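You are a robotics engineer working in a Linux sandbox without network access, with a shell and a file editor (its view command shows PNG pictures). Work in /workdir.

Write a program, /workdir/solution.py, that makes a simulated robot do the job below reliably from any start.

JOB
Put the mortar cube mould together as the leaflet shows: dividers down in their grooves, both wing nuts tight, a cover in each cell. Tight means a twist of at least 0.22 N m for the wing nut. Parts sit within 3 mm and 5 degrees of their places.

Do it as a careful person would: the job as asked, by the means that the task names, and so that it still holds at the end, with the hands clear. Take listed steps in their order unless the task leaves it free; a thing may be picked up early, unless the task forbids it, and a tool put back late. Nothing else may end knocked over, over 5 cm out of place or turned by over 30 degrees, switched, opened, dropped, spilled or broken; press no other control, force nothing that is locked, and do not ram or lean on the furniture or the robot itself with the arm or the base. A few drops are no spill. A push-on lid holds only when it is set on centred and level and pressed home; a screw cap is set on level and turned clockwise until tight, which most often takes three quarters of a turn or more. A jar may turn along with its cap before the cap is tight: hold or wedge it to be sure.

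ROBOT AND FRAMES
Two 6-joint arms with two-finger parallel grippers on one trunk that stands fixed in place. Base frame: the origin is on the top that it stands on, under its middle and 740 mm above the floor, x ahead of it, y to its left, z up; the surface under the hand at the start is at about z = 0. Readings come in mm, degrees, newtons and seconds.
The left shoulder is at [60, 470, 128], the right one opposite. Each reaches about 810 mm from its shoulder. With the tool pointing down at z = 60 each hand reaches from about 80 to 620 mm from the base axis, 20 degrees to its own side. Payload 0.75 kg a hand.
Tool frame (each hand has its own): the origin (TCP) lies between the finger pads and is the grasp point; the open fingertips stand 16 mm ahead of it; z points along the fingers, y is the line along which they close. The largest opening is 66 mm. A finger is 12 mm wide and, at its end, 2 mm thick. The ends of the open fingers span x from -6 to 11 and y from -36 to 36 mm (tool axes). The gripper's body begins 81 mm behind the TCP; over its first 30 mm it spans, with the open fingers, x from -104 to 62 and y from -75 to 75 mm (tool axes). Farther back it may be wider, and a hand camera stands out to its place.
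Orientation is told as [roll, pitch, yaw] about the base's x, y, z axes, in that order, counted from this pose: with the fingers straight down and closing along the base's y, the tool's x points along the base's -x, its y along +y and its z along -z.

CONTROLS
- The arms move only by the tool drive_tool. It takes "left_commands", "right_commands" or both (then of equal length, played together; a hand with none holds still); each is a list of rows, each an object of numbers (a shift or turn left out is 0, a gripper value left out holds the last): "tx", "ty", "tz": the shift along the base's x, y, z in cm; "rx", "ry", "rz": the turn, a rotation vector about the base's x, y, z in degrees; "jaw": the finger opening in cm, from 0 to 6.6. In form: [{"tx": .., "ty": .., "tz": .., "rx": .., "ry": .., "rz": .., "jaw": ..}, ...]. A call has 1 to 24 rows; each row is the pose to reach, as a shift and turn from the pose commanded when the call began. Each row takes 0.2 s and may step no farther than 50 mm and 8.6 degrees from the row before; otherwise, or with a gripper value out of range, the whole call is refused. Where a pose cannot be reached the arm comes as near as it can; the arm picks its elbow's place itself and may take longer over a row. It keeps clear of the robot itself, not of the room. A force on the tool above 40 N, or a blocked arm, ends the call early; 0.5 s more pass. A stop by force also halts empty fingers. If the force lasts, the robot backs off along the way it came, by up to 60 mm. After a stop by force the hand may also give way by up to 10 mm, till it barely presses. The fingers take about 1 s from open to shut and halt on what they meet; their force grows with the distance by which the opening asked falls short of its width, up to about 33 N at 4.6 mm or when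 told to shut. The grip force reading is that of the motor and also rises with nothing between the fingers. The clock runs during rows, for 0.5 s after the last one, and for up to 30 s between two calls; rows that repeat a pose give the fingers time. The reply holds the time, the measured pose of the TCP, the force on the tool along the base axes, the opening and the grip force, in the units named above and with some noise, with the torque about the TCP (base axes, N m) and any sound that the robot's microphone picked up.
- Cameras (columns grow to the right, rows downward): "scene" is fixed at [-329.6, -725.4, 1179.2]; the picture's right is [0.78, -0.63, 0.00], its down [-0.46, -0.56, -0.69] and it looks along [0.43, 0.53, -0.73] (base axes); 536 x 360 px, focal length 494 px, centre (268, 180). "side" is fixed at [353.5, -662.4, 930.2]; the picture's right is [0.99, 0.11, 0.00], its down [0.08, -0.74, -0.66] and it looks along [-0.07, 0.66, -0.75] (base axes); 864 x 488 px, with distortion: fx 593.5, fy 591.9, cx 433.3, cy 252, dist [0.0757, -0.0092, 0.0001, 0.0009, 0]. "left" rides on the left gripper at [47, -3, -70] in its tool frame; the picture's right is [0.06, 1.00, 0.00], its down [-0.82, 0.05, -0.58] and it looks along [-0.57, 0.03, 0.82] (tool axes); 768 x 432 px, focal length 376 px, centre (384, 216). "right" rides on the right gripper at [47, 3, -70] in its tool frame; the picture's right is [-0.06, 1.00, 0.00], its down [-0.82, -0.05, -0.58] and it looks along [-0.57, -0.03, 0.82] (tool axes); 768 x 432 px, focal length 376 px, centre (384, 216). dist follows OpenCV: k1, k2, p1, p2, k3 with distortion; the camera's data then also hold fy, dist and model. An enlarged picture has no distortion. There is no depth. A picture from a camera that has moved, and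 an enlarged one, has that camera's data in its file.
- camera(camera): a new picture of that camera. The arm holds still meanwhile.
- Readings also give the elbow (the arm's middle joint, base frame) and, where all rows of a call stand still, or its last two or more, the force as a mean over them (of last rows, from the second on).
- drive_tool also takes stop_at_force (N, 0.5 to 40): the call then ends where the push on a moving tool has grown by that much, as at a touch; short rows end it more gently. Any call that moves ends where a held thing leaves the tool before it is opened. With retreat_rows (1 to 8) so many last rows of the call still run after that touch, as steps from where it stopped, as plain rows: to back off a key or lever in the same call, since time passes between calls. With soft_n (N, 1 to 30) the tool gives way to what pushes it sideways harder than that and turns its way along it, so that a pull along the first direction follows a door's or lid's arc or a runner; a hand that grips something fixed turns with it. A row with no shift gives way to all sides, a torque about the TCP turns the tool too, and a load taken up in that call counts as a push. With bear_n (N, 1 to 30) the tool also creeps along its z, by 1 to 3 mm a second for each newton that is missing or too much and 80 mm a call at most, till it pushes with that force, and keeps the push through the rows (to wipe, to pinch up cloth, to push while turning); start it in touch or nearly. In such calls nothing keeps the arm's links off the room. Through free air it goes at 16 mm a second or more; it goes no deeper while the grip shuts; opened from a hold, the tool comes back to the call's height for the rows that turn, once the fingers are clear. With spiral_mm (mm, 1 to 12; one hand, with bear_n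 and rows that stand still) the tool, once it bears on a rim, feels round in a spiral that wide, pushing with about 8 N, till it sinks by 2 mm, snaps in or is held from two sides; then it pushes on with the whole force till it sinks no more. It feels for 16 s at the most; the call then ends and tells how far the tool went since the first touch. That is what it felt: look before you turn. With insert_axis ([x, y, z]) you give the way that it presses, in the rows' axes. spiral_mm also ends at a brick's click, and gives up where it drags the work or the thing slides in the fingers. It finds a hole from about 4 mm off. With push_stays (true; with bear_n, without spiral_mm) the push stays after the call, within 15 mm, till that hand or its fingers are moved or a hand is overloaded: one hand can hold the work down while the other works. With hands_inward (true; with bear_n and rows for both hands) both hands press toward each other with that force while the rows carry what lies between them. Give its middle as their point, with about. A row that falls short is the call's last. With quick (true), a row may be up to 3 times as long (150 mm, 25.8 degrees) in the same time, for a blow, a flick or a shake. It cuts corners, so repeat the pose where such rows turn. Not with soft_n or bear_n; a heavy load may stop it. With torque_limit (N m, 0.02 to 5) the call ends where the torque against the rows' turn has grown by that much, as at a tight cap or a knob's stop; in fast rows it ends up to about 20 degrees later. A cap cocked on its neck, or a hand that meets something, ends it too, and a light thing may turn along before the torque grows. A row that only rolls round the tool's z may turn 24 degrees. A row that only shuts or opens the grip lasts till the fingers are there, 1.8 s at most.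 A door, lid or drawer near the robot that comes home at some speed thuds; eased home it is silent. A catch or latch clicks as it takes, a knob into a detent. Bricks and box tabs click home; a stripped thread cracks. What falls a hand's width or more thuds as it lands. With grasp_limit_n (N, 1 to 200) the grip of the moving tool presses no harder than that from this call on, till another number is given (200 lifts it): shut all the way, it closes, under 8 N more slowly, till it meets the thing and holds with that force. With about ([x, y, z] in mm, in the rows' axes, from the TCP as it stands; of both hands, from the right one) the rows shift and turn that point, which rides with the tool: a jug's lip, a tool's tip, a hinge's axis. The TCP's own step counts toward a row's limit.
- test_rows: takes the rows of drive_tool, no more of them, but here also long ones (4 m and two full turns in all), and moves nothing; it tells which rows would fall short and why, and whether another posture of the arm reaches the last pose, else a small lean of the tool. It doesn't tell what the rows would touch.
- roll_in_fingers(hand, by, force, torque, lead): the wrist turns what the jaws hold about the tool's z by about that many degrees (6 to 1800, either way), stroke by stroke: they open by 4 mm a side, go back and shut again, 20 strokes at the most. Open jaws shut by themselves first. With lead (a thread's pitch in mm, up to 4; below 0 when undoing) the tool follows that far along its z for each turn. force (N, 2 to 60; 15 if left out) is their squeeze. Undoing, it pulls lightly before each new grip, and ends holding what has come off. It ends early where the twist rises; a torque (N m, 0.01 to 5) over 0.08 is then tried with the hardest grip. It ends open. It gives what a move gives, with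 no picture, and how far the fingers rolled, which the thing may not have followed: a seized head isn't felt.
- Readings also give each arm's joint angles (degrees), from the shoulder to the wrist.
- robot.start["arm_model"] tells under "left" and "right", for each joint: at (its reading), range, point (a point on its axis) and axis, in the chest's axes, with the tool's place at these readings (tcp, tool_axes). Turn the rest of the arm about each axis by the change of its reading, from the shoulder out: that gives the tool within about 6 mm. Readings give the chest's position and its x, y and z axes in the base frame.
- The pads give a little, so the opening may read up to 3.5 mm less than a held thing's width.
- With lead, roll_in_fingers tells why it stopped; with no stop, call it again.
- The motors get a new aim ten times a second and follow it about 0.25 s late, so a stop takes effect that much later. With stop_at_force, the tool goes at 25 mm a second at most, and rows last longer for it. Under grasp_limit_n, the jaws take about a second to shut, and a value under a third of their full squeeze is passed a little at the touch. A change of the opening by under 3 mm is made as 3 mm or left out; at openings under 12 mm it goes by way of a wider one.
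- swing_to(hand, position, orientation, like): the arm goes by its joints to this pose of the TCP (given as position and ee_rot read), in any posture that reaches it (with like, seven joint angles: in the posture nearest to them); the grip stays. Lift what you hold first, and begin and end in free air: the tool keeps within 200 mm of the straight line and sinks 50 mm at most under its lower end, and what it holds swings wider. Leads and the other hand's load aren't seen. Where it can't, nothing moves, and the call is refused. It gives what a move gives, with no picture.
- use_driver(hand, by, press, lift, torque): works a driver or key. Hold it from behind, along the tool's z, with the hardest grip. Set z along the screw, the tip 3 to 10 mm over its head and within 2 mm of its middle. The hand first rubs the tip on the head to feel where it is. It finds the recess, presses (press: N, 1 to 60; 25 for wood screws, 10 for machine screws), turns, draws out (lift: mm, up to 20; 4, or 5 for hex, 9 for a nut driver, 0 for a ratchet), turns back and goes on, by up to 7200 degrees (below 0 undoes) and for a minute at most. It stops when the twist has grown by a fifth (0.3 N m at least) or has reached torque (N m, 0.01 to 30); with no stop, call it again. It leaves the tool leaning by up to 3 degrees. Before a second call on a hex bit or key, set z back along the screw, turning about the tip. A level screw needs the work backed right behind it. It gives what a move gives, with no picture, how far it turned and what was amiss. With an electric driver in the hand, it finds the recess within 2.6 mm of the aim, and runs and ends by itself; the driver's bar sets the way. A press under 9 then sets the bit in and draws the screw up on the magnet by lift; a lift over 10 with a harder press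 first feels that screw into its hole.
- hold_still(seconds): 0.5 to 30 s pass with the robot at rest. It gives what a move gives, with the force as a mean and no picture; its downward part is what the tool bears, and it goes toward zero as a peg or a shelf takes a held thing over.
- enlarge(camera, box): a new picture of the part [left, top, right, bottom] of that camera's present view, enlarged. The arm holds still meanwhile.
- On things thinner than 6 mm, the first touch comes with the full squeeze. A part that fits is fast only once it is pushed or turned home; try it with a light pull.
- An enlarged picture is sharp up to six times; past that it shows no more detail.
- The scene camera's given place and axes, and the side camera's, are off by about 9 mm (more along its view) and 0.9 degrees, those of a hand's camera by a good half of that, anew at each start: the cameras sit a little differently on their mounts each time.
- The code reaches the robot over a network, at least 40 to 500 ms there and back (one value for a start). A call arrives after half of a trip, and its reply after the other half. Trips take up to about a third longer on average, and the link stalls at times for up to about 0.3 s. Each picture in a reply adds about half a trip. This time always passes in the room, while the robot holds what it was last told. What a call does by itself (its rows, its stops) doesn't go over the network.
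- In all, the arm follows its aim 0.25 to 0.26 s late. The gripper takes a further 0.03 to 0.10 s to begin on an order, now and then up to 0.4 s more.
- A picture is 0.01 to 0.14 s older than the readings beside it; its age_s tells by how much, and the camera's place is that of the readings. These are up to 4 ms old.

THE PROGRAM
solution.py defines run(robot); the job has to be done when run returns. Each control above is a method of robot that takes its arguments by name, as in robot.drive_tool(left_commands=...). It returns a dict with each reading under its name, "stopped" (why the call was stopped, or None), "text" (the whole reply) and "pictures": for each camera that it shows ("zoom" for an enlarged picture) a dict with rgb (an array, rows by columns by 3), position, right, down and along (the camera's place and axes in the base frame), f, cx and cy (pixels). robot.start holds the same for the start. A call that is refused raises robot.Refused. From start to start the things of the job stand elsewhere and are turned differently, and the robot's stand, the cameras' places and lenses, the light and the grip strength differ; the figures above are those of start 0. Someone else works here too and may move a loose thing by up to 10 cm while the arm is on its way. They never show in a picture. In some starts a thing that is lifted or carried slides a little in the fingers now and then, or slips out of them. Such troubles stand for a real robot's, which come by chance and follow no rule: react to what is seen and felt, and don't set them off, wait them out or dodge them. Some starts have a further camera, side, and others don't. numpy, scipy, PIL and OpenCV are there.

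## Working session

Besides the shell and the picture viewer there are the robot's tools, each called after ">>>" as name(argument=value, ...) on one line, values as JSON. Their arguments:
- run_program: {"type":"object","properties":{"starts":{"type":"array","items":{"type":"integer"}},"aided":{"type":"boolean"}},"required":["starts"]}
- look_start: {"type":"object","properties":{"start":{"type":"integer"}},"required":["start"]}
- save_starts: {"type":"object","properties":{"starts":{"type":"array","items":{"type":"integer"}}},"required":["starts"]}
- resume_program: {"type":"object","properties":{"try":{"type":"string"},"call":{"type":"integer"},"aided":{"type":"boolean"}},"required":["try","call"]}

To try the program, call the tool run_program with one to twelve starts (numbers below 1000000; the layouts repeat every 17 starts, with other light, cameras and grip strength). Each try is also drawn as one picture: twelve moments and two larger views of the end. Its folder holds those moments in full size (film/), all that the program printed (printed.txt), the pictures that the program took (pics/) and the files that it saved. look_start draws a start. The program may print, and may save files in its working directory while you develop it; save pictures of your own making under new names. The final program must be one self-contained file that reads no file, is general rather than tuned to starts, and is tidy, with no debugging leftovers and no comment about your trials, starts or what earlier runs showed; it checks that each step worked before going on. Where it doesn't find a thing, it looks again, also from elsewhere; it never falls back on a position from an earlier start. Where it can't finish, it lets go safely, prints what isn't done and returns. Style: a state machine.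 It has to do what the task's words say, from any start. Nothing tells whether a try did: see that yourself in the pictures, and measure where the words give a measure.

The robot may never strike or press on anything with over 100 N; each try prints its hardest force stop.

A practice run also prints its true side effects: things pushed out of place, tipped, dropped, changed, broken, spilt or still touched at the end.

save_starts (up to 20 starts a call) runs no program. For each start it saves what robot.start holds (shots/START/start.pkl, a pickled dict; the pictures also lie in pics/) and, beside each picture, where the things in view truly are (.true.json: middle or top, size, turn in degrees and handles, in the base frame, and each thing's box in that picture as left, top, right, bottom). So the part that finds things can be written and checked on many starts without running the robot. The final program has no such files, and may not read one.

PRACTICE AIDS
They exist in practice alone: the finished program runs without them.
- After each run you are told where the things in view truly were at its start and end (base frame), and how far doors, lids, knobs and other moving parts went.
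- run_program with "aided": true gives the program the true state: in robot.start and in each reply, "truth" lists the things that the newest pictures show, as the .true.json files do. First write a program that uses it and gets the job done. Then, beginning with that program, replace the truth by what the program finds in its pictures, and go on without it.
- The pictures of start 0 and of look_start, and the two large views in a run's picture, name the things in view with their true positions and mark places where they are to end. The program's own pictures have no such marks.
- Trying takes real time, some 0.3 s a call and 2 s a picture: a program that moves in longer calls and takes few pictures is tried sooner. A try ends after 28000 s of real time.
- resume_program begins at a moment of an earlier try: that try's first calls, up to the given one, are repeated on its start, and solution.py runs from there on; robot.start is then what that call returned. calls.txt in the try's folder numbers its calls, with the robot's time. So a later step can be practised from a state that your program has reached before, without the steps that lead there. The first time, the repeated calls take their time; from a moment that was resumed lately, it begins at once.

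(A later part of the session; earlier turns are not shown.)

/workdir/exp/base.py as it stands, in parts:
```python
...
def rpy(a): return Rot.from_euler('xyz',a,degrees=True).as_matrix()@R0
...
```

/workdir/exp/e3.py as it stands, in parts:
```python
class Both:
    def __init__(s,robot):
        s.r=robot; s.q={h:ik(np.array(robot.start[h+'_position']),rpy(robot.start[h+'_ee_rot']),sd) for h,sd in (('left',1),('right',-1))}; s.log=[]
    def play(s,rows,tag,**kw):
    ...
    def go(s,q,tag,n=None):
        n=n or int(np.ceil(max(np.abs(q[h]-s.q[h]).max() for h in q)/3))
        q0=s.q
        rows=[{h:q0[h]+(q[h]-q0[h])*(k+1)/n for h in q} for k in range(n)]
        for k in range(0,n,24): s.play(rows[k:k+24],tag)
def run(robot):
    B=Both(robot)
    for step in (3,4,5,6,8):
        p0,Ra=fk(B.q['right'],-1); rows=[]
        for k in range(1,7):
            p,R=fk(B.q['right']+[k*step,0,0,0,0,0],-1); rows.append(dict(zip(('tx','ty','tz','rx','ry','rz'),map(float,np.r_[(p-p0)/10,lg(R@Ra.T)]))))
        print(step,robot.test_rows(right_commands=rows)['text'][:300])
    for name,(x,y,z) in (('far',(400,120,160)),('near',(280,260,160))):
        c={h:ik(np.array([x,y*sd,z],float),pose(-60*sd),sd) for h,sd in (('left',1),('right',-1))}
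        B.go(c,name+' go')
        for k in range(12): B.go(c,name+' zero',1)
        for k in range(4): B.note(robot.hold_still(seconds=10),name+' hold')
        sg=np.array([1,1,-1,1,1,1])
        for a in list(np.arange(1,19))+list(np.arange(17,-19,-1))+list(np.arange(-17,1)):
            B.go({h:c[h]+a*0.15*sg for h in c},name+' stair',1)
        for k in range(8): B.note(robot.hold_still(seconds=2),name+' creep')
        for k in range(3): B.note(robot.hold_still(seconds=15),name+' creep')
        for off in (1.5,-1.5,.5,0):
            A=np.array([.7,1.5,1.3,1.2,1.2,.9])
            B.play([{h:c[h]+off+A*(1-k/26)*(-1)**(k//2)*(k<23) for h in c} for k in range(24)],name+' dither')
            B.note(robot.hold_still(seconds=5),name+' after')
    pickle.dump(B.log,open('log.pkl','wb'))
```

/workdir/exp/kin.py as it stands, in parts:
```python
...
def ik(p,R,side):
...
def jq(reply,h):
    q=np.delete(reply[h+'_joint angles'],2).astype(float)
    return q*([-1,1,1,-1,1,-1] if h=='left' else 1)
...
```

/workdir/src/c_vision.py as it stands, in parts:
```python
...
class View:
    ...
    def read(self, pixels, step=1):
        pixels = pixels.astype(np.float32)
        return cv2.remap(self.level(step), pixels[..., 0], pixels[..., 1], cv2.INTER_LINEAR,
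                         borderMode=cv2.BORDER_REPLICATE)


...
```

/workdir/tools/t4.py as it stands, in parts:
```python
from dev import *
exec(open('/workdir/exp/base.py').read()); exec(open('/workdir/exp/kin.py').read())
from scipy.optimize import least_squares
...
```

```bash
cd /workdir; python3 - <<'EOF'
s=open('exp/e3.py').read()
s=s.replace("            A=np.array([.7,1.5,1.3,1.2,1.2,.9])","            B.go({h:c[h]+off for h in c},name+' pre',2); A=np.array([.7,1.4,-1.2,1.1,1.1,.9])")
s=s.replace("    for step in (3,4,5,6,8):","    for step in ():")
open('exp/e3.py','w').write(s)
EOF
cat exp/base.py exp/kin.py exp/e3.py > solution.py
cat > tools/t5.py <<'EOF'
import sys; exec(open('/workdir/exp/base.py').read()); exec(open('/workdir/exp/kin.py').read())
np.set_printoptions(precision=2,suppress=True,linewidth=200)
ims=[]
for f in sys.argv[1:]:
  L=pickle.load(open(f,'rb'))
  for h,sd in (('left',1),('right',-1)):
    E=np.array([(ik(np.array(l['r'][h+'_position']),rpy(l['r'][h+'_ee_rot']),sd)+jq(l['r'],h))/2-l['q'][h] for l in L])
    im=np.full((330,1500,3),255,np.uint8); sx=1490/len(L)
    for v in (-1.5,-1,-.5,0,.5,1,1.5,2): cv2.line(im,(0,int(190-v*85)),(1500,int(190-v*85)),(200,200,200) if v else (0,0,0),1)
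    for i,l in enumerate(L):
        if i==0 or l['tag']!=L[i-1]['tag'] and 'after' not in l['tag'] and 'pre' not in l['tag']: cv2.line(im,(int(i*sx),0),(int(i*sx),330),(220,220,220),1); cv2.putText(im,l['tag'].split()[1][:2],(int(i*sx),12),0,.4,(0,0,0))
    for j,c in enumerate([(0,0,255),(0,160,0),(255,0,0),(0,180,220),(200,0,200),(128,128,128)]):
        cv2.polylines(im,[np.c_[np.arange(len(L))*sx,190-E[:,j]*85].astype(np.int32)],False,c,1,cv2.LINE_AA)
    ims.append(im)
cv2.imwrite('/workdir/view/a.png',np.vstack(ims))
EOF
```

```text
(no output)
```

>>> run_program(starts=[2,5])

```text
start 2: the program ran to its end; ended at 485 s after 224 calls; force stops 0; side effects: none; picture: runs/007_start2/film.png
truly, at the start (base frame, mm): mould plate middle [345.0, 42.0, 49.0], turned 88.0 degrees; mould wall middle [493.0, 240.0, 25.0], turned -100.0 degrees; mould wall middle [475.0, -25.0, 25.0], turned 87.0 degrees; divider middle [231.0, 402.0, 31.0], turned -71.0 degrees; divider middle [243.0, 368.0, 31.0], turned -71.0 degrees; divider middle [255.0, 334.0, 31.0], turned -71.0 degrees; divider middle [267.0, 300.0, 31.0], turned -71.0 degrees; filling collar middle [391.0, -209.0, 10.0], turned 169.0 degrees; spacer middle [230.0, 215.0, 10.0], turned 120.0 degrees; spacer middle [186.0, -112.0, 10.0], turned -54.0 degrees; cell cover middle [403.0, 310.0, 20.0], turned 8.0 degrees; cell cover middle [269.0, 485.0, 20.0], turned -111.0 degrees; cell cover middle [448.0, 521.0, 20.0], turned -17.0 degrees; wing nut middle [242.0, -32.0, 9.0], turned -150.0 degrees; wing nut middle [189.0, 114.0, 9.0], turned 159.0 degrees; pier brick middle [438.0, -359.0, 17.0], turned 93.0 degrees
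truly, at the end (base frame, mm): mould plate middle [345.0, 42.0, 49.0], turned 88.0 degrees; mould wall middle [493.0, 240.0, 25.0], turned -100.0 degrees; mould wall middle [475.0, -25.0, 25.0], turned 87.0 degrees; divider middle [231.0, 402.0, 31.0], turned -71.0 degrees; divider middle [243.0, 368.0, 31.0], turned -71.0 degrees; divider middle [255.0, 334.0, 31.0], turned -71.0 degrees; divider middle [267.0, 300.0, 31.0], turned -71.0 degrees; filling collar middle [391.0, -209.0, 10.0], turned 169.0 degrees; spacer middle [230.0, 215.0, 10.0], turned 120.0 degrees; spacer middle [186.0, -112.0, 10.0], turned -54.0 degrees; cell cover middle [403.0, 310.0, 20.0], turned 8.0 degrees; cell cover middle [269.0, 485.0, 20.0], turned -111.0 degrees; cell cover middle [448.0, 521.0, 20.0], turned -17.0 degrees; wing nut middle [242.0, -32.0, 9.0], turned -150.0 degrees; wing nut middle [189.0, 114.0, 9.0], turned 159.0 degrees; arch brick middle [257.0, -340.0, 28.0], turned -84.0 degrees

start 5: the program ran to its end; ended at 501 s after 224 calls; force stops 0; side effects: none; picture: runs/007_start5/film.png
truly, at the start (base frame, mm): mould plate middle [350.0, 113.0, 49.0], turned -88.0 degrees; mould wall middle [476.0, 132.0, 25.0], turned 74.0 degrees; mould wall middle [189.0, 149.0, 25.0], turned 98.0 degrees; divider middle [269.0, 404.0, 31.0], turned -94.0 degrees; divider middle [266.0, 368.0, 31.0], turned -94.0 degrees; divider middle [264.0, 332.0, 31.0], turned -94.0 degrees; divider middle [261.0, 297.0, 31.0], turned -94.0 degrees; filling collar middle [377.0, -190.0, 10.0], turned 0.0 degrees; spacer middle [65.0, 225.0, 10.0], turned 165.0 degrees; spacer middle [256.0, -289.0, 10.0], turned -63.0 degrees; cell cover middle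 [365.0, 359.0, 20.0], turned 50.0 degrees; cell cover middle [333.0, 531.0, 20.0], turned 25.0 degrees; cell cover middle [492.0, 368.0, 20.0], turned 143.0 degrees; wing nut middle [111.0, 33.0, 9.0], turned -1.0 degrees; wing nut middle [180.0, -32.0, 9.0], turned -66.0 degrees; pier brick middle [438.0, -359.0, 17.0], turned 93.0 degrees
truly, at the end (base frame, mm): mould plate middle [350.0, 113.0, 49.0], turned -88.0 degrees; mould wall middle [476.0, 132.0, 25.0], turned 74.0 degrees; mould wall middle [189.0, 149.0, 25.0], turned 98.0 degrees; divider middle [269.0, 404.0, 31.0], turned -94.0 degrees; divider middle [266.0, 368.0, 31.0], turned -94.0 degrees; divider middle [264.0, 332.0, 31.0], turned -94.0 degrees; divider middle [261.0, 297.0, 31.0], turned -94.0 degrees; filling collar middle [377.0, -190.0, 10.0], turned 0.0 degrees; spacer middle [65.0, 225.0, 10.0], turned 165.0 degrees; spacer middle [256.0, -289.0, 10.0], turned -63.0 degrees; cell cover middle [365.0, 359.0, 20.0], turned 50.0 degrees; cell cover middle [333.0, 531.0, 20.0], turned 25.0 degrees; cell cover middle [492.0, 368.0, 20.0], turned 143.0 degrees; wing nut middle [111.0, 33.0, 9.0], turned -1.0 degrees; wing nut middle [180.0, -32.0, 9.0], turned -66.0 degrees; arch brick middle [257.0, -340.0, 28.0], turned -84.0 degrees
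```

```bash
cd /workdir; python3 tools/t5.py runs/007_start2/log.pkl runs/007_start5/log.pkl
```

```text
(no output)
```

View /workdir/view/a.png

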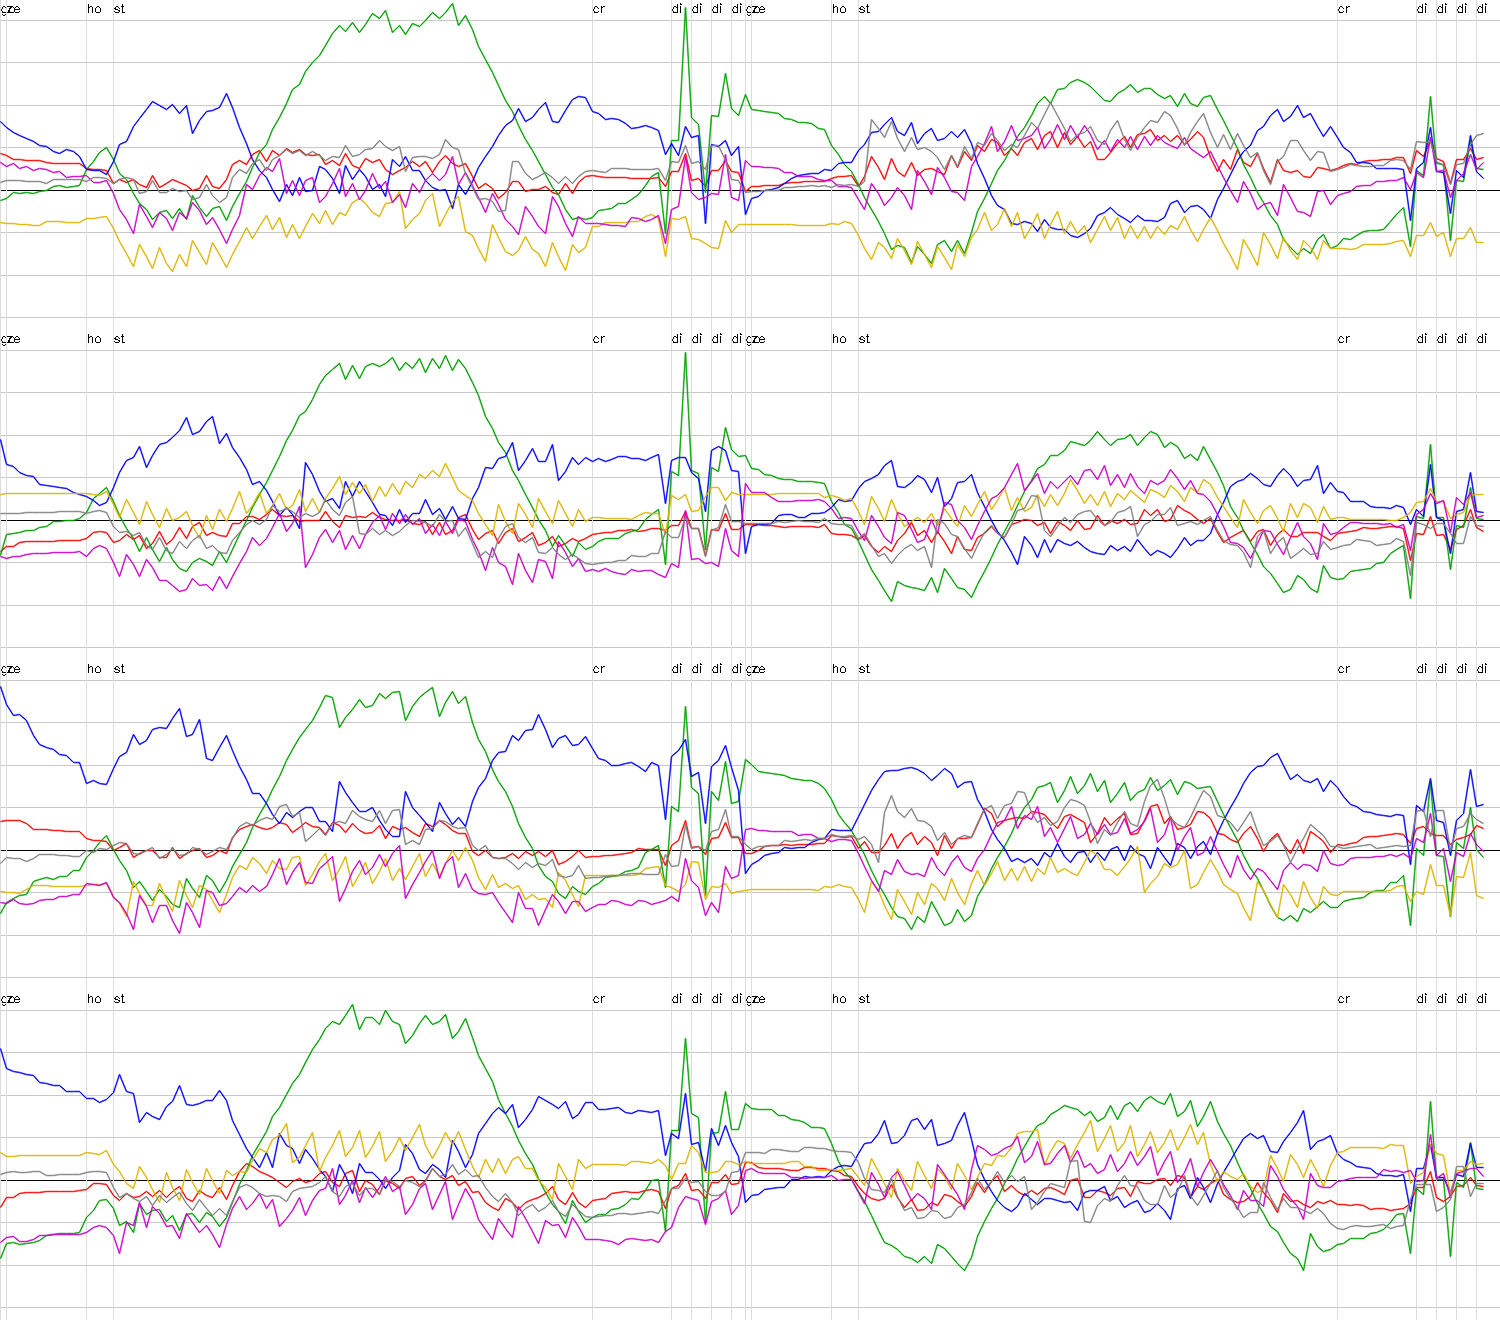

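```bash
cd /workdir; ls -la . src tools exp; cat src/a_geometry.py
```

```text
.:
total 52
drwxr-xr-x 10 agent agent 4096 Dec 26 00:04 .
drwxr-xr-x 22 root  root  4096 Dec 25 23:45 ..
drwxr-xr-x  2 agent agent 4096 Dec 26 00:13 exp
drwxr-xr-x  2 agent agent 4096 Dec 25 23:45 pics
drwxr-xr-x  9 agent agent 4096 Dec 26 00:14 runs
drwxr-xr-x 36 agent agent 4096 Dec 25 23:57 shots
-rw-r--r--  1 agent agent 6189 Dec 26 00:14 solution.py
drwxr-xr-x  2 agent agent 4096 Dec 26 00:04 src
drwxr-xr-x  3 agent agent 4096 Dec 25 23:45 start0
drwxr-xr-x  2 agent agent 4096 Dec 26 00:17 tools
drwxr-xr-x  2 agent agent 4096 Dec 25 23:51 view

exp:
total 28
drwxr-xr-x  2 agent agent 4096 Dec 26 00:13 .
drwxr-xr-x 10 agent agent 4096 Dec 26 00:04 ..
-rw-r--r--  1 agent agent 2390 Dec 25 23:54 base.py
-rw-r--r--  1 agent agent 1128 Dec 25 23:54 e1.py
-rw-r--r--  1 agent agent 1834 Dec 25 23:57 e2.py
-rw-r--r--  1 agent agent 2357 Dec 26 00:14 e3.py
-rw-r--r--  1 agent agent 1442 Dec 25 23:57 kin.py

src:
total 32
drwxr-xr-x  2 agent agent  4096 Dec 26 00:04 .
drwxr-xr-x 10 agent agent  4096 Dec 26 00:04 ..
-rw-r--r--  1 agent agent  7974 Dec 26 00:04 a_geometry.py
-rw-r--r--  1 agent agent 12458 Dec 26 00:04 c_vision.py

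tools:
total 52
drwxr-xr-x  2 agent agent 4096 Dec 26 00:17 .
drwxr-xr-x 10 agent agent 4096 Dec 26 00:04 ..
-rw-r--r--  1 agent agent  765 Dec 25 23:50 common.py
-rw-r--r--  1 agent agent 3457 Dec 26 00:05 dev.py
-rw-r--r--  1 agent agent  803 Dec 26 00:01 j.py
-rw-r--r--  1 agent agent 1799 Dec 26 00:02 ortho.py
-rw-r--r--  1 agent agent 3884 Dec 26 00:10 shapes_dev.py
-rw-r--r--  1 agent agent 1424 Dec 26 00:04 t1.py
-rw-r--r--  1 agent agent 2592 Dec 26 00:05 t2.py
-rw-r--r--  1 agent agent 3081 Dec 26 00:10 t3.py
-rw-r--r--  1 agent agent 2837 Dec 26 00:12 t4.py
-rw-r--r--  1 agent agent 1093 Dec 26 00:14 t5.py
-rw-r--r--  1 agent agent  675 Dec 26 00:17 t6.py
import itertools
from enum import Enum, auto

import cv2
import numpy as np
from scipy import ndimage
from scipy.spatial import ConvexHull
from scipy.spatial.transform import Rotation

# ---------------------------------------------------------------- geometry

X, Y, Z = np.eye(3)
DOWN = np.diag([-1.0, 1.0, -1.0])
norm = np.linalg.norm


def unit(v):
    return v / np.maximum(norm(v, axis=-1, keepdims=True), 1e-12)


def turn(vector):
    """Rotation matrix of a rotation vector in degrees."""
    return cv2.Rodrigues(np.radians(np.asarray(vector, float)))[0]


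def turn_of(R):
    """Rotation vector in degrees of a rotation matrix."""
    return Rotation.from_matrix(R[:3, :3]).as_rotvec(degrees=True)


def frame(p=(0, 0, 0), R=None):
    T = np.eye(4)
    T[:3, 3] = p
    if R is not None:
        T[:3, :3] = R
    return T


def flat(x, y, yaw, z=0.0):
    return frame((x, y, z), turn(Z * yaw))


def inv(T):
    return frame(-T[:3, :3].T @ T[:3, 3], T[:3, :3].T)


def carry(T, points):
    return np.asarray(points, float) @ T[:3, :3].T + T[:3, 3]


def nudge(T, step):
    """T shifted and turned (mm, degrees) in its own axes."""
    return T @ frame(step[:3], turn(step[3:]))


def step_between(A, B):
    D = inv(A) @ B
    return np.r_[D[:3, 3], turn_of(D)]


def shifted(T, v):
    return frame(T[:3, 3] + v, T[:3, :3])


def yaw_of(T):
    return np.degrees(np.arctan2(T[1, 0], T[0, 0]))


def angle(a, b):
    return np.degrees(np.arccos(np.clip(unit(a) @ unit(b), -1, 1)))


def wrap(a, period=360):
    return (a + period / 2) % period - period / 2


def corners(low, high):
    return np.array(list(itertools.product(*zip(low, high))), float)


class Solid:
    """A convex body, given by points that span it."""

    def __init__(self, points):
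        hull = ConvexHull(points)
        self.points = hull.points[hull.vertices]
        self.planes = np.unique(hull.equations.round(5), axis=0)
        self.middle = (self.points.min(0) + self.points.max(0)) / 2
        self.radius = norm(self.points - self.middle, axis=1).max()

    def hides(self, points, eye):
        """Which of the points the body hides from the eye."""
        ray = points - eye
        to_middle = self.middle - eye
        t = np.clip(ray @ to_middle / np.einsum("ij,ij->i", ray, ray), 0, 1)
        near = norm(ray * t[:, None] - to_middle, axis=1) < self.radius
        if near.any():
            start = self.planes[:, :3] @ eye + self.planes[:, 3]
            slope = ray[near] @ self.planes[:, :3].T
            slope[np.abs(slope) < 1e-9] = 1e-9
            t = -start / slope
            enter = np.where(slope < 0, t, 0).max(1)
            leave = np.where(slope > 0, t, 1).min(1)
            near[near] = np.maximum(enter, 0) < np.minimum(leave, 1)
        return near

    def distance(self, points):
        return (points @ self.planes[:, :3].T + self.planes[:, 3]).max(-1)


class Shape:
    """A rigid part: sampled edges that a camera can see, and convex solids."""

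    SPACING = 0.7

    def __init__(self, paint):
        self.paint = paint
        self.runs, self.cones, self.solids = [], [], []

    def _add(self, *columns):
        self.runs.append(np.stack(np.broadcast_arrays(*columns), 1))

    def edge(self, a, b, n1, n2, hollow=False):
        """A straight edge between two faces with the outward normals n1 and n2."""
        a, b, n1, n2 = (np.asarray(v, float) for v in (a, b, n1, n2))
        length = norm(b - a)
        count = int(length / self.SPACING + 0.618) + 1
        t = (np.arange(count) + 0.5) / count
        for piece in np.array_split(t, int(length / 43.3) + 1):
            self._faces(a + piece[:, None] * (b - a), unit(b - a), n1, n2, hollow)

    def _faces(self, points, tangent, n1, n2, hollow):
        cos = np.sum(n1 * n2, -1, keepdims=True)
        sign = 1 if hollow else -1
        self._add(points, tangent, n1, n2, sign * unit(n2 - cos * n1), sign * unit(n1 - cos * n2))

    def rim(self, x, y, z, r, up=1, bore=False, hollow=False):
        """The circle where a level face meets an upright cylinder or bore."""
        for quarter in np.array_split(np.linspace(0, 2 * np.pi, 64, endpoint=False), 4):
            out = np.c_[np.cos(quarter), np.sin(quarter), 0 * quarter]
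            self._faces([x, y, z] + r * out, np.cross(Z, out), Z * up, -out if bore else out, hollow)

    def outline(self, points, normal, depth, skip=(), back=True):
        """Edges of a prism: points go anticlockwise round its face, and it reaches depth behind."""
        points, normal = np.asarray(points, float), np.asarray(normal, float)
        along = np.roll(points, -1, 0) - points
        out = unit(np.cross(along, normal))
        for k, p in enumerate(points):
            q = p - normal * depth
            if k not in skip:
                self.edge(p, p + along[k], normal, out[k])
                if back:
                    self.edge(q, q + along[k], -normal, out[k])
                if (k - 1) % len(points) not in skip:
                    self.edge(p, q, out[k - 1], out[k], np.cross(along[k - 1], along[k]) @ normal < 0)

    def block(self, low, high):
        self.solids.append(Solid(corners(low, high)))

    def box(self, low, high, **how):
        (x0, y0, z0), (x1, y1, z1) = low, high
        self.outline([(x0, y0, z1), (x1, y0, z1), (x1, y1, z1), (x0, y1, z1)], Z, z1 - z0, **how)
        self.block(low, high)

    def cone(self, x, y, z0, r0, z1, r1, seen=True):
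        """An upright cylinder or cone, whose outline depends on the view."""
        if seen:
            self.cones.append((x, y, z0, r0, z1, r1))
        a = np.linspace(0, 2 * np.pi, 12, endpoint=False)
        self.solids.append(Solid(np.vstack([np.c_[x + r * np.cos(a), y + r * np.sin(a), z + 0 * a]
                                            for z, r in ((z0, r0), (z1, r1))])))

    def finish(self):
        self.points = np.vstack([s.points for s in self.solids])
        self.middle = (self.points.min(0) + self.points.max(0)) / 2
        self.radius = norm(self.points - self.middle, axis=1).max()
        self.samples = np.concatenate(self.runs + [np.zeros((0, 6, 3))])
        self.run_of = np.repeat(np.arange(len(self.runs)), [len(r) for r in self.runs])
        return self

    def edges_for(self, eye):
        """Samples (point, tangent, two normals, two ways into the faces) and their run numbers."""
        samples, runs, run = [self.samples], [self.run_of], len(self.runs)
        for x, y, z0, r0, z1, r1 in self.cones:
            dx, dy = eye[0] - x, eye[1] - y
            cos = (r0 + (r1 - r0) * (eye[2] - z0) / (z1 - z0)) / max(np.hypot(dx, dy), 1e-6)
            count = int((z1 - z0) / self.SPACING + 0.618) + 1
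            t = ((np.arange(count) + 0.5) / count)[:, None]
            for side in (-1, 1) if abs(cos) < 0.9 else ():
                a = np.arctan2(dy, dx) + side * np.arccos(cos)
                out = np.array([np.cos(a), np.sin(a), 0])
                low, high = [x, y, z0] + r0 * out, [x, y, z1] + r1 * out
                facing = unit(eye - low) * 0.3
                samples.append(np.stack(np.broadcast_arrays(
                    low + t * (high - low), unit(high - low), out + facing, out - facing, -out, -out), 1))
                runs.append(np.full(count, run))
                run += 1
        return np.concatenate(samples), np.concatenate(runs).astype(int)

    def hides(self, points, eye):
        hidden = np.zeros(len(points), bool)
        ray = points - eye
        t = np.clip(ray @ (self.middle - eye) / np.einsum("ij,ij->i", ray, ray), 0, 1)
        near = np.flatnonzero(norm(eye + ray * t[:, None] - self.middle, axis=1) < self.radius)
        for solid in self.solids:
            if len(near):
                behind = solid.hides(points[near], eye)
                hidden[near[behind]] = True
                near = near[~behind]
        return hidden

    def distance(self, points):
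        return np.min([s.distance(points) for s in self.solids], 0)
```

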